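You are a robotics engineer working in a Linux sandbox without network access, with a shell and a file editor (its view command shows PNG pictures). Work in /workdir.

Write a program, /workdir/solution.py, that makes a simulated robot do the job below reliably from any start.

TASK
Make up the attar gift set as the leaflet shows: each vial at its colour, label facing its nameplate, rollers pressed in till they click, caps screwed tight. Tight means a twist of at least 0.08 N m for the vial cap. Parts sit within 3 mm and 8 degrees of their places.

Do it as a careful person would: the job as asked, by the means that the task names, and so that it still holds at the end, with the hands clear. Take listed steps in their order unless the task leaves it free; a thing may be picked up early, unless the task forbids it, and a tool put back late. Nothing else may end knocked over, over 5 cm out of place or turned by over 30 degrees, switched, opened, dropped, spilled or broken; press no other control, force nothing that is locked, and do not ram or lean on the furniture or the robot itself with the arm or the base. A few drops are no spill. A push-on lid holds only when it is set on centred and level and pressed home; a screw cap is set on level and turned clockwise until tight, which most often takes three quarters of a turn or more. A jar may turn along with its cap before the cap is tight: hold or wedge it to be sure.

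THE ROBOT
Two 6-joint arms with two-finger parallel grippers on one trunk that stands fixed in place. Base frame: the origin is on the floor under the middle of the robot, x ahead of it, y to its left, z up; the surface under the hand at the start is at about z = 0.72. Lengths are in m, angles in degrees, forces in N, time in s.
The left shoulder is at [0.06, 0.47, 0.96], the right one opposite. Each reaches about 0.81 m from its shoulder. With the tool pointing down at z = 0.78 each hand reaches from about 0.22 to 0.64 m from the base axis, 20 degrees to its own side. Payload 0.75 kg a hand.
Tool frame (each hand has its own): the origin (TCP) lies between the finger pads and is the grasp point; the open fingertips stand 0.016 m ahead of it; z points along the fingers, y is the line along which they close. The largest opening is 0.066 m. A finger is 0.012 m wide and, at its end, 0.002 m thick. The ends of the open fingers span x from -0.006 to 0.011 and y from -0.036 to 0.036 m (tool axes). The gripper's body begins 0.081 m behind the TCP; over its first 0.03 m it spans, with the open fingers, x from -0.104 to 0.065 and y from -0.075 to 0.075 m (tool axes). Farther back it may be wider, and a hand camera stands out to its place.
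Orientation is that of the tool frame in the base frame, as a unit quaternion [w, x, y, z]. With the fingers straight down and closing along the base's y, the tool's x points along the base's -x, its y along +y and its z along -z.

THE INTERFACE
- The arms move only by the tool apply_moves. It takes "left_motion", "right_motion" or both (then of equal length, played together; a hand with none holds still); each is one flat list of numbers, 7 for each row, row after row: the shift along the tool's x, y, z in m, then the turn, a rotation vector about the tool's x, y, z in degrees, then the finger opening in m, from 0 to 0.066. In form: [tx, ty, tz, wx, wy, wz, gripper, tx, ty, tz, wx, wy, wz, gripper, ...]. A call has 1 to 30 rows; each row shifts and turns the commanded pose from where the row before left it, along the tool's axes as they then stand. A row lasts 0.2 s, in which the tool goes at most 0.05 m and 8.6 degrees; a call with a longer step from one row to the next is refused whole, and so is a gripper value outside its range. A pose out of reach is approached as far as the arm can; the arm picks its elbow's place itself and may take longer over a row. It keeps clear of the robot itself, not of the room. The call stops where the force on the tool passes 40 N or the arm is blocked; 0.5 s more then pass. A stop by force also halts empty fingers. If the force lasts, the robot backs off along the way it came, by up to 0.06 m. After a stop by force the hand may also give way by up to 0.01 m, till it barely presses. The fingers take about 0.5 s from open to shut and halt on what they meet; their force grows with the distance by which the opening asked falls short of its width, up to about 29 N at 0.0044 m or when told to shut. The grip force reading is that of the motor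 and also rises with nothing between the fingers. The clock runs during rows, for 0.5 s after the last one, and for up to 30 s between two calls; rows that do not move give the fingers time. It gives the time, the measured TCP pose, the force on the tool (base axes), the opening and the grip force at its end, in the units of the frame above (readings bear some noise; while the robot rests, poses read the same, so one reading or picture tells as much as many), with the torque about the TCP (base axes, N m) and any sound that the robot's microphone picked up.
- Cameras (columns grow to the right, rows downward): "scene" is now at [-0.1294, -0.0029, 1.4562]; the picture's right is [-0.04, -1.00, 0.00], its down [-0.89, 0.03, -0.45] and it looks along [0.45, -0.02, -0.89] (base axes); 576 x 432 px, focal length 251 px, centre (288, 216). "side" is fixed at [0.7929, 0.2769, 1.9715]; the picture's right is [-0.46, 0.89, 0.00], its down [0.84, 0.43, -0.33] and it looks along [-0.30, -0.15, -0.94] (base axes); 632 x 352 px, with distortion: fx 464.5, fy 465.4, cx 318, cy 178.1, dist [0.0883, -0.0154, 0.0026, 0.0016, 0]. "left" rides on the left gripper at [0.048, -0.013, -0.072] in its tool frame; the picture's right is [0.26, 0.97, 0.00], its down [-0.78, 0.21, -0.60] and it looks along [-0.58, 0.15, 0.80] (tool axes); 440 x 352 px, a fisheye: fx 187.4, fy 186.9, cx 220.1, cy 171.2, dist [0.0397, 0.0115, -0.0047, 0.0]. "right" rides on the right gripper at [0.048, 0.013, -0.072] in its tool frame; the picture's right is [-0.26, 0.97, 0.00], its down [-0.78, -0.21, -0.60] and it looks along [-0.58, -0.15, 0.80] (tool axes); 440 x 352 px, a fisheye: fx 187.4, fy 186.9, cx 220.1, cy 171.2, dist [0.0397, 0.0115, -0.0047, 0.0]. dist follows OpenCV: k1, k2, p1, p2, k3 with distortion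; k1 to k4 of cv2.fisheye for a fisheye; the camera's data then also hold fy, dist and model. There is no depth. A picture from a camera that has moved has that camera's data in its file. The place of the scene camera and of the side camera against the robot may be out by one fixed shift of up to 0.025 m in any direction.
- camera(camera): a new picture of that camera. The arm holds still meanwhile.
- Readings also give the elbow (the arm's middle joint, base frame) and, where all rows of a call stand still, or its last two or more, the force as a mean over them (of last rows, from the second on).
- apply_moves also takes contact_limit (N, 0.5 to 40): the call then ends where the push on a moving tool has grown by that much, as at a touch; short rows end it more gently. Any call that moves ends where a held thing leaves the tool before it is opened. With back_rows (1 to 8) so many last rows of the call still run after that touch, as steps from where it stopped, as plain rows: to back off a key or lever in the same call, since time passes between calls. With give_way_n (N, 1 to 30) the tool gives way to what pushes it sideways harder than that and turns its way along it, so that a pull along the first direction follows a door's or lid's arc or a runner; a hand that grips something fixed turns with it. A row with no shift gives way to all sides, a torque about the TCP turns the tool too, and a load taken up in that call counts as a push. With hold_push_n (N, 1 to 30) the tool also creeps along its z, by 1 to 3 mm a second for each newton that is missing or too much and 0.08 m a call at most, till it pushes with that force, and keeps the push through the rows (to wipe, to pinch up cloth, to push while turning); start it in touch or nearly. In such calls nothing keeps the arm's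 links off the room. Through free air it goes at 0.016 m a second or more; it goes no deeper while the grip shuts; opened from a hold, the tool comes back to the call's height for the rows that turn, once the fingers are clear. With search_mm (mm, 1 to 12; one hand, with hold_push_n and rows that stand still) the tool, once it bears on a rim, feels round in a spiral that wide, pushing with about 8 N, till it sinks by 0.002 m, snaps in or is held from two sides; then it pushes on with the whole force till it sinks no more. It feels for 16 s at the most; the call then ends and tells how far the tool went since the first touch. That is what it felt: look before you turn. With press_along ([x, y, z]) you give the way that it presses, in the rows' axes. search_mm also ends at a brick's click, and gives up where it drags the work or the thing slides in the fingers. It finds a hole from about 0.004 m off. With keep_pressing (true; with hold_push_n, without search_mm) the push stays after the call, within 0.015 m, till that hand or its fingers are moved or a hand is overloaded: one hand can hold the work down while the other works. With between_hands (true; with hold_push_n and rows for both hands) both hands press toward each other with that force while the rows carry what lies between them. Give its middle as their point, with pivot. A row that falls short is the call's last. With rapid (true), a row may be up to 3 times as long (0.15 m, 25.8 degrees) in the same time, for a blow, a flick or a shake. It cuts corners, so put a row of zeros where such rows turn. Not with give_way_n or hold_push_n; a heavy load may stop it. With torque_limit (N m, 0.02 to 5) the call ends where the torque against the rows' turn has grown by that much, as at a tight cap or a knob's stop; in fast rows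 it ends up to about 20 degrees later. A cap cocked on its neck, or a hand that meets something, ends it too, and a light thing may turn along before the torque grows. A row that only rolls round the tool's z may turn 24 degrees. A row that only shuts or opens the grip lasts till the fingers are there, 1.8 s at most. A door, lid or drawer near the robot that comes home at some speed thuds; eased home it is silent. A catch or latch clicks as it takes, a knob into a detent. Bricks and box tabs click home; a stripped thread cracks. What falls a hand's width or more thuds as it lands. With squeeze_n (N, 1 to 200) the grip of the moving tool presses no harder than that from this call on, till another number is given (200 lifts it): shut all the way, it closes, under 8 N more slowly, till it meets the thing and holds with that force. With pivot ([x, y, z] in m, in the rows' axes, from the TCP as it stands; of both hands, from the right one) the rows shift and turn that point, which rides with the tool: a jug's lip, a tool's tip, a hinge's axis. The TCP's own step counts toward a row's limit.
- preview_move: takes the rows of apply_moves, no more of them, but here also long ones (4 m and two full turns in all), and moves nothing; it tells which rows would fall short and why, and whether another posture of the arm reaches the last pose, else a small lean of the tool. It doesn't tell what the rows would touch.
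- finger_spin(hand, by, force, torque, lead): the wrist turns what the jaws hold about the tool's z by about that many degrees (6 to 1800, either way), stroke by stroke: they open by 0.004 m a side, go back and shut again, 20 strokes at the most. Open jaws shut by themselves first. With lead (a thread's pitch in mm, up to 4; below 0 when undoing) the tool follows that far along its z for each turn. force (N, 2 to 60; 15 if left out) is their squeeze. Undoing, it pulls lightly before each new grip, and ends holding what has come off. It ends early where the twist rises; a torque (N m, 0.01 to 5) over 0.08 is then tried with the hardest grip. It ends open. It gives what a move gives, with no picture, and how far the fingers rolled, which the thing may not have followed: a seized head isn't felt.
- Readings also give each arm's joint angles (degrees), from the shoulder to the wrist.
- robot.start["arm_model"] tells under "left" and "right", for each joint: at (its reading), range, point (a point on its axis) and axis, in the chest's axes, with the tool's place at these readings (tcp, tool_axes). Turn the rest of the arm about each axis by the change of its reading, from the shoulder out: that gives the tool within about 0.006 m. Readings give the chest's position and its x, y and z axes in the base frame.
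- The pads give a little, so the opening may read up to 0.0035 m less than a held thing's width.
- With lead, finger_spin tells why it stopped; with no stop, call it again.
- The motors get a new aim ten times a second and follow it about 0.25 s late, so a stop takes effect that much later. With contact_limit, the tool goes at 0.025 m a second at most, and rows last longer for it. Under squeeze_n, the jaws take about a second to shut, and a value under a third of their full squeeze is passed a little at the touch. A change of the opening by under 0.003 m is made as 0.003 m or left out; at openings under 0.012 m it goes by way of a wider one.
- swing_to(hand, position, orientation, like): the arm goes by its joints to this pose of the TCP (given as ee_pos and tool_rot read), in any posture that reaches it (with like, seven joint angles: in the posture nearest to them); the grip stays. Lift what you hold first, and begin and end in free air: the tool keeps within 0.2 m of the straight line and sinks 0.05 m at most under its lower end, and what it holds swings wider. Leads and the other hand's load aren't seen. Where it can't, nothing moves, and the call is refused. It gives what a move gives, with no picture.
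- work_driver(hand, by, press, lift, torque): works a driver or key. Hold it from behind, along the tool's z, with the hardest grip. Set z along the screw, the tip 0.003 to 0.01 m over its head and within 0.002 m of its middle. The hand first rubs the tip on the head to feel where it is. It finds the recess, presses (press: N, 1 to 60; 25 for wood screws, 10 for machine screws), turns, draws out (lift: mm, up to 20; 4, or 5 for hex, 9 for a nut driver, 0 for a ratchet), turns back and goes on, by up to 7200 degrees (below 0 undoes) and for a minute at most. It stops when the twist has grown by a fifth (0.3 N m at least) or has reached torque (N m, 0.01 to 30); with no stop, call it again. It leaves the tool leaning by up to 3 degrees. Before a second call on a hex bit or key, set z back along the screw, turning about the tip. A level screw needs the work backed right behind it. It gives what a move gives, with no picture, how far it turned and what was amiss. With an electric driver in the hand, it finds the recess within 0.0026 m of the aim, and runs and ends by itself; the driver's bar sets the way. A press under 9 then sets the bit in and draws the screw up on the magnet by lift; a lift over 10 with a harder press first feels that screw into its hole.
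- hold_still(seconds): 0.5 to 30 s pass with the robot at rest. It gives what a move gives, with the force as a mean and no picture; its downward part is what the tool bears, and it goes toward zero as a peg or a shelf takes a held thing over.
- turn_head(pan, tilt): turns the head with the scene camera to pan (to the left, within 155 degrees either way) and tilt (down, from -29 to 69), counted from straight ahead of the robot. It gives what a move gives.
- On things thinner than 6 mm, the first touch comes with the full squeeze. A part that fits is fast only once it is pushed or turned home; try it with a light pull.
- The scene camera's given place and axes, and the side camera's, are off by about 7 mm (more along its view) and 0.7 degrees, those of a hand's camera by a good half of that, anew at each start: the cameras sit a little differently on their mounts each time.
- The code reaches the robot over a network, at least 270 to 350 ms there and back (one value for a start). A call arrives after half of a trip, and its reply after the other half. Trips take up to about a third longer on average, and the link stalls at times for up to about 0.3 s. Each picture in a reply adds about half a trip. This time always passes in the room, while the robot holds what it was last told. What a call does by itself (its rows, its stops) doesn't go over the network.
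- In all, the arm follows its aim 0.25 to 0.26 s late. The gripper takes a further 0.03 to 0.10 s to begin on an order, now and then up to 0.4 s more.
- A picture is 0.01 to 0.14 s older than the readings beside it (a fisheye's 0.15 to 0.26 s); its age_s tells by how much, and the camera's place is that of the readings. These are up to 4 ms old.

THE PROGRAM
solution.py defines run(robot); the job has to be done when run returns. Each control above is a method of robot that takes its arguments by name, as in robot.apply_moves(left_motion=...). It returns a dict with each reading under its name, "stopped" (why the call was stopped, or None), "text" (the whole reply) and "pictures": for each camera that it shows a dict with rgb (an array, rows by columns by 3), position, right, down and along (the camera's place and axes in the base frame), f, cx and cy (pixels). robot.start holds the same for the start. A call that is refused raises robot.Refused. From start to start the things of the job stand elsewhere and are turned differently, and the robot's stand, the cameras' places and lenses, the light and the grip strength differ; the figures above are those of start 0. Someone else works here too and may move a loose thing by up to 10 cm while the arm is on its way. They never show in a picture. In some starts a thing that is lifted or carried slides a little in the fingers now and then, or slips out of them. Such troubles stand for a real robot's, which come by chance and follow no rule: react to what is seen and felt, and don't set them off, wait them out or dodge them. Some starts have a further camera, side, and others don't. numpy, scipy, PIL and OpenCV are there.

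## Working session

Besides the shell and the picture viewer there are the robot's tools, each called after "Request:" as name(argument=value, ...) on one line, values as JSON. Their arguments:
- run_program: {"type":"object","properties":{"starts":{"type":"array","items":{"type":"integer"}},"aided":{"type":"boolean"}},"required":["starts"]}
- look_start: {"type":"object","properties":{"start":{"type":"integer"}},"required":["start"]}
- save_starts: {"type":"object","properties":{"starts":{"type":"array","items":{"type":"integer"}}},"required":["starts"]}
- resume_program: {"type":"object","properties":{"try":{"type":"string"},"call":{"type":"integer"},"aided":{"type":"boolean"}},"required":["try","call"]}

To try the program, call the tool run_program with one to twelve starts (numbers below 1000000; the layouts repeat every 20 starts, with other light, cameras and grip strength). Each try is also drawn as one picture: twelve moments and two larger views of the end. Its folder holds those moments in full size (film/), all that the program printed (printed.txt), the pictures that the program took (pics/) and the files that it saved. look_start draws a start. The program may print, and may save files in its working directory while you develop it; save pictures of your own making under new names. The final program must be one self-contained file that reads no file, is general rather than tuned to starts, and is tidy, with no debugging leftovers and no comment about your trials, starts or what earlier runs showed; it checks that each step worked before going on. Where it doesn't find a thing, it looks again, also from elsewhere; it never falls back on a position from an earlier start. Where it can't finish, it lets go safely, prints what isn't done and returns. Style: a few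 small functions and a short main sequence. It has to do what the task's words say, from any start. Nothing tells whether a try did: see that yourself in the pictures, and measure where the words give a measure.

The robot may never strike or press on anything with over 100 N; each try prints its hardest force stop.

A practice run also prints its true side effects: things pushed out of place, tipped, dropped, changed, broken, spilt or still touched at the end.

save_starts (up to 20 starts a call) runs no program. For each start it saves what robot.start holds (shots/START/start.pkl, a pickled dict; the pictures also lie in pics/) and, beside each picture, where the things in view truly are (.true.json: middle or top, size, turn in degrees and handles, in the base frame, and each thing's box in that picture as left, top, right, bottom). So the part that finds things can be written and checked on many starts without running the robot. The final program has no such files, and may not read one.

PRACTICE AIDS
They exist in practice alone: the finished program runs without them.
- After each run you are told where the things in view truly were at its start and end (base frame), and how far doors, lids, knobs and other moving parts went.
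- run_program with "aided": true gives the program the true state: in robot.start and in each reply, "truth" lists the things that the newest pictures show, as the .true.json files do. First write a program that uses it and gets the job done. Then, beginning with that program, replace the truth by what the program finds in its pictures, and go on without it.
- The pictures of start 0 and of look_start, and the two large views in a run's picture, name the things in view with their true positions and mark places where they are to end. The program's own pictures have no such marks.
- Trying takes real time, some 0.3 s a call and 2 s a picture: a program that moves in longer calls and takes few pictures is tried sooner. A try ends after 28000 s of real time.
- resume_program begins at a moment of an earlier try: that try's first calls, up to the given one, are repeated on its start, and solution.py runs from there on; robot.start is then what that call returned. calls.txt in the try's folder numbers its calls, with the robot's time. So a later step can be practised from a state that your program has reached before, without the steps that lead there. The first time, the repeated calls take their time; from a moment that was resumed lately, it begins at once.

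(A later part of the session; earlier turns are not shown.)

```bash
cd /workdir && cat src/d_stand.py src/d_things.py src/e_moves.py
```

```text
# ---------------------------------------------------------------- the stand, and calibration on it
STAND_TOP = TABLE + 0.024
POCKET_X = {"rose": -56, "jasmine": 0, "khus": 56}
WOOD = np.array([0.6, 0.24, 0.11])
PLATE = {"rose": np.array([1.3, 0.03, 0.03]), "jasmine": np.array([1.7, 1.3, 0.1]), "khus": np.array([0.2, 0.7, 0.25])}
ANY = np.zeros(3)
STAND = ([(box((-88, 88), (-35.8, 35.8), (0,)), ANY, False)]
         + [(box((x - 12.7, x + 12.7), (-12.7, 12.7), (0,)), ANY, False) for x in POCKET_X.values()]
         + [(box((x - 16.15, x + 16.15), (-32, -17.8), (0.6,)), WOOD - PLATE[name], False)
            for name, x in POCKET_X.items()])


def top_view(picture, image, centre, half, height, cell):
    """An image laid out on a level, with x down the rows and y along the columns."""
    span = np.arange(-half, half, cell)
    x, y = np.meshgrid(centre[0] + span, centre[1] + span, indexing="ij")
    return picture.sample(image, np.dstack([x, y, np.full_like(x, height)]))


def stand_likeness(light):
    """How much pixels look like the stand at all, and like its red, yellow and green plate."""
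    red, green, blue = np.moveaxis(light + 0.02, -1, 0)
    rose = (red > 0.6) & (green < 0.13 * red)
    jasmine = (green > 0.8) & (red > green) & (blue < 0.3 * green)
    khus = green > 1.2 * red
    wood = (red > 1.6 * green) & (red > 2.2 * blue) & (red < 1.4)
    return np.dstack([wood | rose | jasmine | khus, rose, jasmine, khus]).astype(np.float32)


def match_stand(picture, centre, half, yaws):
    """The stand's rough pose, from a template laid over the picture's top view."""
    cell = 0.003
    likeness = stand_likeness(picture.light)
    likeness[..., 0] = (2 * likeness[..., 0] - 1) * picture.free
    view = top_view(picture, likeness, centre, half + 0.105, STAND_TOP, cell)
    grid, best = np.mgrid[-35:36, -35:36].transpose(1, 2, 0) * cell / MM, (-np.inf, None)
    for yaw in yaws:
        x, y = np.moveaxis(grid @ rot_z(yaw)[:2, :2], -1, 0)
        body = 1.5 * ((abs(x) < 88) & (abs(y) < 37)) - 0.5 * ((abs(x) < 104) & (abs(y) < 56))
        plates = [2.0 * ((abs(x - at) < 20) & (abs(y + 25) < 12)) for at in POCKET_X.values()]
        template = np.dstack([body] + plates).astype(np.float32)
        _, score, _, (column, row) = cv2.minMaxLoc(cv2.matchTemplate(view, template, cv2.TM_CCORR))
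        if score > best[0]:
            position = np.r_[centre[:2] + np.array([row, column]) * cell - half, STAND_TOP]
            best = score, pose(position, rot_z(yaw))
    return best[1]


def search_stand(picture, centre, half, yaws):
    """The best outline fit of the stand near a place, where the camera's pose is only roughly known."""
    rough = match_stand(picture, centre, half, yaws)
    fits = [fit_outline([picture], STAND, rough @ from_vector([0, 0, z, 0, 0, 0]), (10, 10, 15, 4, 4, 5),
                        (6, 5, 4, 3, 2, 2)) for z in (-0.012, 0, 0.012)]
    return max(fits, key=lambda fit: fit.count)


@dataclass
class View:
    arm: Arm
    readings: np.ndarray
    picture: Picture
    stand: np.ndarray = None
    weight: np.ndarray = None
    error: float = np.inf

    def take(self, fit):
        """Keeps a good fit as the stand's pose against the camera."""
        good = fit.score > 0.6 and fit.count > 80
        self.stand = inverse(self.picture.pose) @ fit.pose if good else None
        floor = np.diag(np.repeat([0.35 * MM, 0.12 * DEG], 3) ** 2)
        self.weight = np.linalg.cholesky(np.linalg.inv(9 * np.linalg.pinv(fit.information) + floor)).T
        return good

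    def camera(self):
        arm = self.arm
        return forward(arm.hand, self.readings + arm.offset) @ arm.mount @ from_vector(arm.mount_error)

    def misfit(self, stand):
        return self.weight @ to_vector(inverse(self.camera() @ self.stand) @ stand)


def adjust(arms, views, stand):
    """Sets the joint offsets and camera mounts so that all views agree; returns the stand's pose."""
    spread = np.r_[[2 * DEG] * 6, [4 * MM] * 3, [0.5 * DEG] * 3, 3 * MM, 3 * MM, 1 * DEG]
    spread = np.r_[np.tile(spread, len(arms)), 0.1, 0.1, 0.5]

    def unpack(x):
        middle, seen = stand @ level_pose(*(x * spread)[-3:]), {}
        for arm, values in zip(arms, (x * spread)[:-3].reshape(-1, 15)):
            arm.offset, arm.mount_error, seen[arm] = values[:6], values[6:12], middle @ level_pose(*values[12:])
        return middle, seen

    def misfits(x):
        seen = unpack(x)[1]
        gaps = np.array([view.misfit(seen[view.arm]) for view in views if view.stand is not None])
        return np.r_[(gaps / (1 + (gaps ** 2).sum(1, keepdims=True) / 9) ** 0.25).ravel(), x]

    start = np.r_[np.concatenate([np.r_[arm.offset, arm.mount_error, 0, 0, 0] for arm in arms]), 0, 0, 0] / spread
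    middle, seen = unpack(least_squares(misfits, start, max_nfev=25).x)
    for view in views:
        view.picture.pose = view.camera()
        view.error = np.inf if view.stand is None else np.linalg.norm(view.misfit(seen[view.arm]))
    return middle
# ---------------------------------------------------------------- the loose parts
@dataclass(eq=False)
class Kind:
    """A part's model, with the origin at its bottom and z toward its top.

    rests are the ways it can lie on a level; twins are the poses in which its outline is the same.
    A mark, which is seen from the side that mark_side points to, tells the twins apart.
    """
    name: str
    pieces: list
    radius: float
    length: float
    rests: dict
    twins: list
    mark_side: np.ndarray = None

    @property
    def hull(self):
        return np.vstack([corners[::3] for corners, _, _ in self.pieces] + [lathe((self.radius / MM, 0))[::6]])


def lying(radius, middle, tilt=0.0):
    return pose((0, 0, radius), rot_y((90 - tilt) * DEG)) @ pose((0, 0, -middle))


def vial_kind(name, colour):
    core = np.vstack([box((-9.5, 9.5), (-8.7, 8.7), (6.5, 43.5)), box((-8.7, 8.7), (-9.5, 9.5), (6.5, 43.5))])
    step = 1 - np.array(colour)
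    pieces = [(core, step - 0.6 * step.mean(), True), (lathe((7.3, 50), (7.3, 60)), DARKER, True)]
    rests = {"upright": pose(), "lying": lying(0.012, 0.025), "label up": lying(0.012, 0.014)}
    return Kind(name, pieces, 0.012, 0.060, rests, [level_pose(0, 0, k * np.pi / 2) for k in range(4)], np.array([0, -1, 0]))


DARKER = -np.ones(3)
VIAL_FOOT, NECK_TOP = -0.016, 0.044
VIALS = [vial_kind("rose", (1, 0.1, 0.11)), vial_kind("jasmine", (1, 0.8, 0.1)), vial_kind("khus", (0.2, 1, 0.4))]
BALL = lathe((4.7, 16.3), (4.26, 18.3), (3, 19.9), (1.2, 20.85))
ROLLER = Kind("roller", [(lathe((4.1, 0), (4.9, 8)), DARKER, True), (lathe((7.1, 8), (7.1, 17)), DARKER, True),
                         (BALL, ANY, True)], 0.007, 0.021,
              {"lying": lying(0.007, 0.010), "on its stem": lying(0.00725, 0.010, 19),
               "on its ball": lying(0.0097, 0.010, -41), "upright": pose(), "upside down": lying(0.011, 0.010, -90)}, [pose()])
CAP = Kind("cap", [(lathe((11.2, 0), (11.2, 27), (10.05, 30)), np.array([-0.3, 0, 1]), True)], 0.0112, 0.030,
           {"lying": lying(0.0112, 0.015), "upright": pose()}, [pose(), pose((0, 0, 0.030), rot_y(np.pi))], -UP)


STAND_POINTS = lattice((-88, 88), (-36, 36), (-24, -24), 12)
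STAND_KIND = Kind("stand", [(STAND_POINTS, ANY, True)], 0, 0, {}, [])
ROLLER_TOP = [(lathe((7.2, 17)), DARKER, False), (BALL, -DARKER, False)]
CAP_TOP = [(lathe((10.05, 30)), ANY, False)]
NECK = [(lathe((7.3, 0)), DARKER, False), (lathe((5.2, 0)), -DARKER, False)]


@dataclass(eq=False)
class Part:
    kind: Kind
    pose: np.ndarray
    score: float = 1.0
    level: float = TABLE

    @property
    def middle(self):
        return apply(self.pose, (0, 0, self.kind.length / 2))


def best_first(parts):
    return sorted(parts, key=lambda part: -part.score)


def fit_resting(pictures, kind, rest, start, yaw_sigma=20):
    """Fits a part that rests on a level; start is a level pose under it."""
    pieces = [(apply(rest, corners), step, solid) for corners, step, solid in kind.pieces]
    fit = fit_outline(pictures, pieces, start, (4, 4, 0.6, 0.1, 0.1, yaw_sigma), (7, 5, 3, 2, 2))
    return Part(kind, fit.pose @ rest, fit.score, start[2, 3])


def fit_anyhow(pictures, kind, spot, level):
    """Fits of a part in all the ways it may rest on a level near a spot."""
    fits = []
    for rest in kind.rests.values():
        span = (90 if kind in VIALS else 1) if abs(rest[2, 2]) > 0.99 else (180 if kind is CAP else 360)
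        fits += [(fit_resting(pictures, kind, rest, level_pose(*spot[:2], yaw * DEG, level)), rest) for yaw in range(0, span, 30)]
    parts = [part for part, _ in fits]
    for part, rest in sorted(fits, key=lambda fit: -fit[0].score)[:2]:
        base = part.pose @ inverse(rest)
        parts += [fit_resting(pictures, kind, rest, level_pose(*base[:2, 3], heading(base[:, 0]) + turn, level)) for turn in (0, np.pi)]
    return parts


def fit_propped(pictures, kind, spot):
    """Fits of a vial that leans on something near a spot; they yield to fits at rest that mean much the same."""
    def fit(start):
        found = fit_outline(pictures, pieces, start, (5, 5, 6, 15, 15, 20), (8, 6, 4, 3, 2, 2))
        doubt = 0.04 if 0.14 < abs(found.pose[2, 2]) < 0.99 else 0.2
        return Part(kind, found.pose @ pose(-0.025 * UP), found.score - doubt, STAND_TOP if found.pose[2, 3] > STAND_TOP else TABLE)

    pieces = [(corners - 0.025 * UP, step, solid) for corners, step, solid in kind.pieces]
    parts = [fit(pose((*spot[:2], STAND_TOP + height * MM), rot_z(yaw * DEG) @ rot_y(tilt * DEG)))
             for tilt, height in ((20, 23), (55, 10), (120, 0)) for yaw in range(0, 360, 30)]
    return parts + [fit(part.pose @ pose(0.025 * UP)) for part in best_first(parts)[:3]]


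def fit_sunk(pictures, kind, pocket):
    """The fit of a vial that stands in a pocket."""
    pieces = [(np.maximum(corners, [-1, -1, -VIAL_FOOT]), step, solid) for corners, step, solid in kind.pieces]
    fit = fit_outline(pictures, pieces, shifted(pocket, VIAL_FOOT * UP), (1.5, 1.5, 0.6, 0.5, 0.5, 2), (5, 3, 2, 2))
    return Part(kind, fit.pose, fit.score + 0.05, STAND_TOP)


def alike(a, b):
    """Whether two fits of a part mean the same pose, but for its twins."""
    axes = slice(0, 3) if a.kind in VIALS else slice(2, 3)
    return any(((a.pose @ twin)[:3, axes] * b.pose[:3, axes]).sum(0).min() > 0.88 for twin in a.kind.twins)


def mark_seen(picture, kind, T):
    """From 1, where a picture shows the label's print or the cap's mouth where the pose T has it, to -1; 0 out of view."""
    if kind is ROLLER:
        return 0.0
    patch = apply(T, lathe((2, 0), (4.5, 0)) if kind is CAP else lattice((-7, 7), (-12, -12), (21, 42), 0.5))
    sight = picture.eye - patch.mean(0)
    facing = unit(sight) @ T[:3, :3] @ kind.mark_side
    if facing < 0.34 or np.linalg.norm(sight) > 0.23 or picture.sample(picture.free, patch).min() < 0.99:
        return 0.0
    light = picture.sample(picture.light, patch)
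    if kind is CAP:
        return np.clip((0.25 - np.median(light[:, 0])) / 0.15, -1, 1)
    face = np.log(np.maximum(light.mean(1), 0) + 0.02).reshape(29, -1)
    lines = cv2.GaussianBlur(face, (0, 0), 1, sigmaY=2.5) - cv2.GaussianBlur(face, (0, 0), 4, sigmaY=2.5)
    return np.clip(2 * np.log(np.median(abs(lines)) / (0.053 * facing) + 0.01), -1, 1)
# ---------------------------------------------------------------- keeping clear of things
# Slices of one finger: z, the x range and the y range, in mm.
FINGER = np.vstack([lattice((x0, x1), (y0, y1), (z, z), 7) for z, x0, x1, y0, y1 in (
    (16, -3, 8, 0, 2), (12, -4, 9, 0, 3), (6, -5, 10, 0, 5.5), (0, -7, 12, 1, 8), (-8, -11, 14, 1, 12),
    (-18, -15, 16, 2, 16), (-30, -20, 19, 4, 22), (-42, -25, 24, 5, 25), (-54, -27, 38, 5, 27), (-68, -27, 42, 5, 28))])
PALM = np.vstack([lattice((-30, 40), (-75, 75), (-81, -111), 30), lattice((-104, 65), (-35, 35), (-81, -141), 35),
                  lattice((-35, 35), (-35, 35), (-170, -230), 35), lattice((40, 65), (-30, 30), (-68, -68), 30)])


def finger_points(opening):
    finger = FINGER + [0, opening / 2, 0]
    return np.vstack([finger, finger * [1, -1, 1]])


def block(T, x, y, z, rounding=0):
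    """An obstacle: a box whose ranges are given in mm in the frame T."""
    ranges = np.array([x, y, z]) * MM
    return inverse(T @ pose(ranges.mean(1))), (ranges[:, 1] - ranges[:, 0]) / 2 - rounding * MM, rounding * MM


def clearance(points, blocks):
    """The least distance from the points to the obstacles; below zero within one."""
    least = np.inf
    for into, half, rounding in blocks:
        beyond = abs(apply(into, points)) - half
        distance = np.linalg.norm(np.maximum(beyond, 0), axis=-1) + np.minimum(beyond.max(-1), 0) - rounding
        least = np.minimum(least, distance.min(-1))
    return least


def slab(height):
    return block(pose((0, 0, TABLE)), (-999, 1999), (-1999, 1999), (-999, height))


def leaflet_block(x, yaw=0.0, y=(-999, 999)):
    return block(level_pose(x, 0, yaw, TABLE) @ pose(rotation=rot_y(25 * DEG)), (0, 300), y, (-99, 310))


ROBOT = [block(pose((0, 0, TABLE)), (-999, 190), (-999, 999), (-99, 115)), block(pose(), (-130, 135), (-120, 120), (0, 1600))]
UNEXPLORED = (slab(95), *ROBOT, leaflet_block(0.62))


def body_points(hand, q):
    elbow, wrist, _, tool = chain(hand, q)
    return np.vstack([apply(tool, PALM), np.linspace(wrist, elbow, 8) - 0.035 * UP])


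def arm_points(arm, q):
    carried = finger_points(max(arm.opening, arm.gap))
    if arm.part:
        carried = np.vstack([carried, apply(arm.held, arm.part.kind.hull)])
    return np.vstack([body_points(arm.hand, q), apply(forward(arm.hand, q), carried)])


def travel(arm, target, blocks=UNEXPLORED):
    """Goes by the joints to a pose in free air, rising on the way as far as needed."""
    start, goal = arm.joints, arm.solve(target)

    def room(a, b):
        count = int(abs(b - a).max() / (5 * DEG)) + 3
        return clearance(np.vstack([arm_points(arm, q) for q in np.linspace(a, b, count)]), blocks)

    needed = min(room(start, start), room(goal, goal), 0.016) - 0.003
    for rise in np.array([0, 2.5, 5, 8, 12, 17, 23, 32]) * DEG:
        path = [start, start - [0, rise, 0, 0, 0, 0], goal - [0, rise, 0, 0, 0, 0], goal]
        if room(path[1], path[2]) > needed:
            break
    if not arm.follow(path[1:] if rise else [goal]):
        raise Trouble("the arm was stopped on its way")


def viewpoint(arm, target, distance, rotation, aside=0.18):
    """The tool pose with that orientation whose camera sees the target clear of the fingers."""
    eye = np.array([0.048, -0.013 if arm.hand == "left" else 0.013, -0.072])
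    return pose(target - rotation @ (eye + distance * unit(np.array([-aside, 0, 1]))), rotation)


def viewpoints(arm, target, distances):
    """All reachable poses for looking at a target from above, with their joint angles."""
    outward, found = heading(target - SHOULDER[arm.hand]), []
    for distance, aside, turn, lean, roll in itertools.product(
            distances, (0.15, 0.4), range(-160, 181, 20), range(0, 61, 15), range(6)):
        rotation = leaning(target, outward + turn * DEG, lean * DEG)[:3, :3] @ rot_z(roll * np.pi / 3)
        if (rotation @ unit(np.array([-aside, 0, 1])))[2] < -0.6 and (lean or 0 <= turn < 60):
            T = viewpoint(arm, target, distance, rotation, aside)
            found.append((T, reachable(arm.hand, T)))
    return [(T, q) for T, q in found if q is not None]


def look_at(arm, target, distances, blocks, dislike):
    """A picture of a target from the clear viewpoint whose line of sight is disliked least."""
    def cost(option):
        T, q = option
        return dislike(unit(apply(T, arm.mount[:3, 3]) - target)) + 0.15 * np.linalg.norm((q - now) * [1, 1, 1, 1, 1, 0.4])

    now = arm.joints
    for T, q in sorted(viewpoints(arm, target, distances), key=cost):
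        if clearance(arm_points(arm, q), blocks) > 0.015:
            travel(arm, T, blocks)
            return arm.look()
    raise Trouble("there is no place to look from")


def park(arm):
    place = leaning(SHOULDER[arm.hand] + [0.34, 0, 0.02], 0, 0)
    if np.linalg.norm(arm.tool[:3, 3] - place[:3, 3]) > 0.03:
        travel(arm, place)


# ---------------------------------------------------------------- calibration
def find_stand(arm):
    """Looks for the stand from above, from several places if need be."""
    for x, y, turn in ((0.46, 0, 0), (0.40, 0.08, 20), (0.50, 0, -15), (0.36, -0.05, 0)):
        middle = np.array([x, y, STAND_TOP])
        rotation = leaning(middle, heading(middle - SHOULDER[arm.hand]) + turn * DEG, 25 * DEG)[:3, :3]
        travel(arm, viewpoint(arm, middle, 0.27, rotation))
        fit = search_stand(arm.look(), middle, 0.18, np.arange(0, 360, 4) * DEG)
        if fit.score > 0.6 and fit.count > 80:
            return level_pose(*fit.pose[:2, 3], heading(fit.pose[:, 0]), STAND_TOP)
    raise Trouble("the stand was not found")


def varied(options, count):
    """So many viewpoints whose postures differ most, in an order that is short to travel."""
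    features = np.array([np.r_[2 * q[:5], np.cos(q[5]), np.sin(q[5])] for _, q in options])
    chosen = [int(np.argmin(np.linalg.norm(features - features.mean(0), axis=1)))]
    while len(chosen) < count:
        chosen.append(int(np.argmax(np.linalg.norm(features[:, None] - features[chosen], axis=2).min(1))))
    return [options[i][0] for i in sorted(chosen, key=lambda i: options[i][1][5])]


def calibrate(arms):
    """Learns where each hand truly is from many looks at the stand; returns the stand's pose."""
    for _ in range(3):
        views = []
        for arm in arms[::-1]:
            park(arm)
        for count, arm in enumerate(arms, 1):
            stand = find_stand(arm)
            options = [(T, q) for T, q in viewpoints(arm, stand[:3, 3], (0.19, 0.22))
                       if clearance(arm_points(arm, q), UNEXPLORED) > 0.025]
            for T in varied(options, 9):
                travel(arm, T)
                views.append(View(arm, arm.readings, arm.look()))
                views[-1].take(search_stand(views[-1].picture, stand[:3, 3], 0.045,
                                            heading(stand[:, 0]) + np.arange(-10, 11, 2) * DEG))
                if any(view.stand is not None for view in views):
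                    stand = adjust(arms[:count], views, stand)
            park(arm)
        for view in views:
            view.take(fit_outline([view.picture], STAND, stand, (3, 3, 3, 2, 2, 2), (4, 3, 2, 2)))
        stand = adjust(arms, views, stand)
        if all(sum(view.error < 4 for view in views if view.arm is arm) >= 7 for arm in arms):
            return stand
    raise Trouble("the hand cameras could not be calibrated")
```

```bash
cd /workdir && cat src/f_bench.py
```

```text
# ---------------------------------------------------------------- what is where on the table
CELL = 0.002
MAP = np.moveaxis(np.mgrid[0.19:0.72:CELL, -0.46:0.52:CELL, TABLE + 0.01:1:1][..., 0], 0, -1)
RING = lathe((8, 0), (8, 10))[::6]
EMPTY, SEATED, ROLLER_SET, CLICKED, CAP_SET, TIGHT = range(6)


def level_maps(pictures, level):
    """The colours low and high above a level, as most pictures agree on them; black where none shows them."""
    layers = []
    for height, picture in itertools.product((0.01, 0.033), pictures):
        points = MAP + (level + height - MAP[0, 0, 2]) * UP
        sight, at = points - picture.eye, picture.pixels(points)
        distance = np.linalg.norm(sight, axis=2)
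        shown = (lookup(picture.free, at) > 0.99) & (distance < 0.45) & (sight[..., 2] < -0.53 * distance)
        layers.append(np.ma.array(lookup(picture.light, at), mask=np.dstack([~shown] * 3)))
    return [np.ma.median(np.ma.array(stack), 0).filled(0).astype(np.float32)
            for stack in (layers[:len(pictures)], layers[len(pictures):])]


def broad(mask, size):
    """The areas of a mask that are at least so many cells across, small holes aside."""
    closed = cv2.morphologyEx(mask.astype(np.uint8), cv2.MORPH_CLOSE, np.ones((3, 3)))
    return cv2.morphologyEx(closed, cv2.MORPH_OPEN, np.ones((size, size)))


def find_leaflet(colours):
    """The leaflet as an obstacle, from the line of its white foot."""
    white = broad(colours[..., 0] > 1.45, 7) * (MAP[..., 0] > 0.58)
    _, label, stats, _ = cv2.connectedComponentsWithStats(white)
    if len(stats) < 2 or stats[1:, cv2.CC_STAT_WIDTH].max() < 60:
        return leaflet_block(0.66)
    white = label == 1 + stats[1:, cv2.CC_STAT_WIDTH].argmax()
    columns = np.flatnonzero(white.any(0))
    x, y = MAP[white.argmax(0)[columns], columns, :2].T
    slope, foot = theilslopes(x, y, method="joint")[:2]
    return leaflet_block(foot - 0.005, -np.arctan(slope), (y[-1] / MM - 460, y[0] / MM + 460))


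def find_front(colours):
    """The x of the table's front edge."""
    rows = np.median(colours[:70, (MAP[0, :, 1] > -0.05) & (MAP[0, :, 1] < 0.35)], 1)
    return MAP[1 + np.argmax(np.diff(cv2.blur(rows[:, 2] / (rows[:, 0] + 0.1), (1, 3))[:, 0])), 0, 0]


def find_clutter(odd):
    """Broad flat things, such as the rack, as obstacles."""
    blocks = []
    for contour in cv2.findContours(broad(odd, 15), cv2.RETR_EXTERNAL, cv2.CHAIN_APPROX_SIMPLE)[0]:
        centre, size, angle = cv2.minAreaRect(contour[:, 0, ::-1].astype(np.float32))
        half = np.array(size) * CELL / MM / 2 - 1.5
        if half.max() > 35:
            T = level_pose(*(MAP[0, 0, :2] + np.array(centre) * CELL), angle * DEG, TABLE)
            blocks.append(block(T, (-half[0], half[0]), (-half[1], half[1]), (0, 13)))
    return blocks


def likeness(colours, kind):
    """How much each cell of a map looks like the middle of such a part, from 0 to 1."""
    red, green, blue = np.moveaxis(colours + 0.005, -1, 0)
    if kind is ROLLER:
        around = cv2.morphologyEx(np.where(blue < 0.006, 1, blue), cv2.MORPH_OPEN, np.ones((13, 13)))
        return cv2.GaussianBlur(np.clip(blue - np.maximum(around, 0.75), 0, 0.6) / 0.6, (0, 0), 1.5)
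    like = {"cap": (blue < 0.17 * red) & (blue < 0.3 * green) & (green > 0.25 * red) & (red > 0.35), "khus": green > 1.2 * red,
            "rose": (green < 0.42 * red) & (blue > 0.65 * green) & (red > 0.2),
            "jasmine": (blue < 0.45 * green) & (green > 0.45 * red) & (red > 0.3)}[kind.name].astype(np.float32)
    return 1.3 * (cv2.GaussianBlur(like, (0, 0), 3) - cv2.blur(like, (31, 31)))


def likely_spots(maps, kind, where):
    """The places where a low and a high map suggest such a part, each with its likeness, the likeliest first."""
    like = (likeness(maps[0], kind) + likeness(maps[kind in VIALS], kind)) / 2 * where
    peaks = (like > 0.3) & (like >= cv2.dilate(like, np.ones((9, 9))))
    return sorted(zip(like[peaks], MAP[peaks]), key=lambda pair: -pair[0])


def best_pictures(pictures, spot, count):
    """The nearest pictures that show a spot from above."""
    shown = [p for p in pictures if p.sample(p.free, spot + RING).min() > 0.99 and unit(spot - p.eye)[2] < -0.5]
    return sorted(shown, key=lambda p: np.linalg.norm(p.eye - spot))[:count]


def apart(a, b):
    return np.linalg.norm((a - b)[:2])


def credible(found):
    """The parts that a map's likeness and a fit bear out together; no roller or cap where something else fits better."""
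    found = [(like, part) for like, part in found if like + part.score > 0.9]
    return [replace(part, score=like + part.score) for like, part in found
            if part.kind in VIALS or not any(
                apart(part.middle, other.middle) < 0.016 and other.kind is not ROLLER
                and other.score > part.score + (-1 if part.kind is ROLLER else 0.12) for _, other in found)]


def part_block(part):
    r, length = part.kind.radius / MM + 1, part.kind.length / MM
    return block(part.pose, (-r, r), (-r, r), (-1, length + 1), 0 if part.kind in VIALS else 4)


class Bench:
    """The arms, and where the stand, the loose parts and the obstacles were last seen."""

    def __init__(self, robot):
        self.arms = [Arm(robot, "left"), Arm(robot, "right")]
        self.stand, self.parts, self.room, self.front = None, [], list(UNEXPLORED), 0.2
        self.stage, self.tries = dict.fromkeys(VIALS, EMPTY), dict.fromkeys(VIALS, 0)
        self.sounds, self.approaches = {vial: [] for vial in VIALS}, {vial: [] for vial in VIALS}
        self.mistaken, self.snags = [], []

    def use(self, arm):
        """Gets the other arm out of the way."""
        for other in self.arms:
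            if other is not arm:
                park(other)
        return arm

    def nearest(self, point):
        return min(self.arms, key=lambda arm: np.linalg.norm(point - SHOULDER[arm.hand]))

    def loose(self, kind):
        parts = [part for part in self.parts if part.kind is kind]
        if not parts:
            raise Trouble(f"no loose {kind.name} is in sight")
        return max(parts, key=lambda part: part.score)

    def pocket(self, vial, height=0.0):
        return self.stand @ pose((POCKET_X[vial.name] * MM, 0, height))

    def blocks(self, *without):
        """The obstacles on the table, without the given parts or vials in the stand."""
        blocks = self.room + self.snags + [part_block(part) for part in self.parts if part not in without]
        for vial, stage in self.stage.items():
            if stage != EMPTY and vial not in without:
                blocks += [block(self.pocket(vial), (-13, 13), (-13, 13), (0, 32)),
                           block(self.pocket(vial), (-12, 12), (-12, 12), (20, (45, 59, 72)[stage // 2]), 6)]
        return blocks + ([] if self in without else [block(self.stand, (-88, 88), (-36, 36), (-24, 0))])

    def hiding(self):
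        """The seated vials as bodies that hide what is behind them."""
        return [apply(self.pocket(vial), box((-13, 13), (-13, 13), (0, (45, 58, 70)[stage // 2])))
                for vial, stage in self.stage.items() if stage != EMPTY]

    def off_stand(self, points):
        """How far points lie outside the stand's outline."""
        return clearance(points[..., None, :], [block(self.stand, (-88, 88), (-36, 36), (-999, 999))])

    def on_stand(self, part):
        """Whether a loose part lies on the stand or leans on it."""
        return self.off_stand(apply(part.pose, part.kind.hull)).min() < -0.002

    def maps(self, pictures, level, kind=None):
        """Maps of a level, without the stand where it is in the way or its plate looks like the kind that is sought."""
        bodies = self.hiding()
        if level < STAND_TOP:
            bodies.append(apply(self.stand, box((-89, 89), (-37, 37), (-8, 0))))
        elif kind is not ROLLER:
            x = POCKET_X.get(kind.name, 0)
            bodies.append(apply(self.stand, box((x - 18, x + 18), (-34, -16), (0,))))
        return level_maps([picture.without(bodies) for picture in pictures], level)

    def fits(self, pictures, kind, spot):
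        """Fits of a part in all the ways it may be near a spot: on the table, on the stand, against it or in it."""
        pictures, off = [picture.without(self.hiding()) for picture in pictures], self.off_stand(spot)
        parts = [part for level, possible in ((TABLE, off > -0.003), (STAND_TOP, off < 0.012)) if possible
                 for part in fit_anyhow(pictures, kind, spot, level)]
        if kind in VIALS and (off < 0.035 or best_first(parts)[0].score < 0.45):
            parts += fit_propped(pictures, kind, spot)
            parts += [fit_sunk(pictures, kind, self.pocket(vial)) for vial in VIALS if apart(self.pocket(vial)[:3, 3], spot) < 0.02]
        return best_first(parts)

    def needed(self, kind):
        """How many parts of a kind have to be loose still."""
        if kind in VIALS:
            return int(self.stage[kind] == EMPTY)
        return sum(stage < (ROLLER_SET if kind is ROLLER else CAP_SET) for stage in self.stage.values())

    def note(self, found):
        """Takes note of parts, with doubt where there was a mistake before; surplus ones only where they do no harm."""
        def doubt(part):
            return 0.4 * sum(kind is part.kind and apart(spot, part.middle) < 0.012 for kind, spot in self.mistaken)

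        parts, self.parts = self.parts + [replace(part, score=part.score - doubt(part)) for part in credible(found)], []
        for part in best_first(parts):
            gaps = [apart(other.middle, part.middle) for other in self.parts if other.kind is part.kind]
            harmless = part.kind not in VIALS and not self.on_stand(part)
            if min(gaps, default=1) > 0.01 and (harmless or len(gaps) < self.needed(part.kind)):
                self.parts.append(part)

    def survey(self):
        """Looks the whole table over with both hand cameras, from other places after each mistake."""
        pictures, shift = [], rot_z(2.4 * len(self.mistaken)) @ [0.025 * bool(self.mistaken), 0, 0]
        for arm in self.arms:
            self.use(arm)
            for x, y in ((0.32, 0.36), (0.55, 0.36), (0.55, 0.2), (0.55, 0.04), (0.32, 0.04), (0.32, 0.2)):
                target = np.array([x, y if arm.hand == "left" else -0.85 * y, TABLE]) + shift
                pictures.append(look_at(arm, target, (0.25,), UNEXPLORED, lambda sight: -3 * sight[2]))
        self.read_table(pictures)
        missing = [kind for kind in VIALS + [ROLLER, CAP] if self.needed(kind) > sum(
            part.kind is kind and part.score > 1.25 and self.off_stand(part.middle) > 0.03 for part in self.parts)]
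        if missing:
            self.search_stand_top(missing)

    def read_table(self, pictures):
        def beside(blocks, margin):
            return clearance(MAP[..., None, :], blocks) > margin

        maps = self.maps(pictures, TABLE)
        self.front, self.room, self.parts = find_front(maps[0]), ROBOT + [find_leaflet(maps[0])], []
        table = (MAP[..., 0] > self.front) & beside(self.blocks(), 0.003) & beside(self.room[-1:], 0.018)
        self.room += find_clutter(table & ((maps[0].min(2) < 0.6 * maps[0].max(2)) | (maps[0].min(2) > 1.5)))
        where, found = table & beside(self.room, 0.001) & (MAP[..., 1] > -0.41), []
        for kind in filter(self.needed, VIALS + [ROLLER, CAP]):
            for like, spot in likely_spots(maps, kind, where)[:6]:
                near = best_pictures(pictures, spot, 3)
                found += [(like, best_first(fit_anyhow(near, kind, spot, TABLE))[0])] if near else []
        self.note(found)

    def search_stand_top(self, kinds):
        """Looks from all sides for parts that have fallen onto the stand or against it."""
        middle, pictures, found = self.stand[:3, 3], [], []
        arm, blocks = self.use(self.nearest(middle)), self.blocks() + [slab(0), block(self.stand, (-95, 95), (-45, 45), (0, 62))]
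        for x, y in ((0, 0), (0, -1), (1, 0), (0, 1), (-1, 0)):
            wanted = unit(self.stand[:3, :3] @ (x, y, 1.5))
            pictures.append(look_at(arm, middle, (0.17, 0.2), blocks, lambda sight: -5 * sight @ wanted))
        for kind in kinds:
            where = self.off_stand(MAP) < (0.035 if kind in VIALS else 0.004)
            for like, spot in likely_spots(self.maps(pictures, STAND_TOP, kind), kind, where)[:3]:
                near = best_pictures(pictures, spot + (STAND_TOP - TABLE) * UP, 4) or pictures
                found.append((like, self.fits(near, kind, spot)[0]))
        self.note(found)

    def refit(self, pictures, part):
        """Fits of a part where it was seen and where the pictures suggest it close by, the best first."""
        near = np.linalg.norm((MAP - part.middle)[..., :2], axis=2) < 0.022
        likely = likely_spots(self.maps(pictures, part.level, part.kind), part.kind, near)
        spots = [spot for _, spot in likely[:1] if apart(spot, part.middle) > 0.003] + [part.middle]
        return best_first(fit for spot in spots for fit in self.fits(pictures, part.kind, spot))

    def inspect(self, part):
        """Looks at a part from close by; returns whether its pose is sure, marked side and all."""
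        arm, pictures, wanted, clear = self.use(self.nearest(part.middle)), [], UP, False
        arm.opening = OPEN
        for count in range(1, 7):
            def dislike(sight):
                again = max([sight @ unit(p.eye - part.middle) for p in pictures], default=0)
                hidden = clearance(part.middle + np.outer((0.02, 0.035, 0.05, 0.07), sight), self.blocks(*self.parts)) < 0.008
                return 8 * max(again - 0.85, 0) - 2 * min(sight @ wanted, 0.65 + 0.3 * wanted[2]) + 2 * hidden

            pictures.append(look_at(arm, part.middle, (0.135, 0.165, 0.2), self.blocks() + [slab(0)], dislike))
            if count < 2:
                continue
            best, *others = self.refit(pictures[-3:], part)
            if best.score < 0.4 and count > 2:
                break
            clear = best.score > max([0.45] + [other.score + 0.08 for other in others if not alike(best, other)])
            marks = [sum(mark_seen(p, part.kind, best.pose @ twin) for p in pictures) for twin in part.kind.twins]
            order = np.argsort(marks)[::-1]
            part.pose, part.level, wanted = best.pose @ part.kind.twins[order[0]], best.level, UP
            known = len(order) == 1 or marks[order[0]] - marks[order[1]] > 0.8
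            if not known:
                sides = [(best.pose @ part.kind.twins[k])[:3, :3] @ part.kind.mark_side for k in order[:2]]
                wanted = min(sides, key=lambda side: max(side @ unit(p.eye - part.middle) for p in pictures) - side[2])
            elif part.kind is ROLLER and max(abs(unit(p.eye - part.middle) @ best.pose[:3, 1]) for p in pictures) < 0.5 and count < 4:
                wanted = best.pose[:3, 1] * np.sign(best.pose[:3, 1] @ (SHOULDER[arm.hand] - part.middle))
            elif clear:
                break
        if best.score < 0.45:
            self.mistaken.append((part.kind, part.middle))
            raise Trouble(f"the {part.kind.name} is not where it was seen")
        self.parts = [other for other in self.parts if other is part or apart(other.middle, part.middle) > 0.014]
        return known and clear
```

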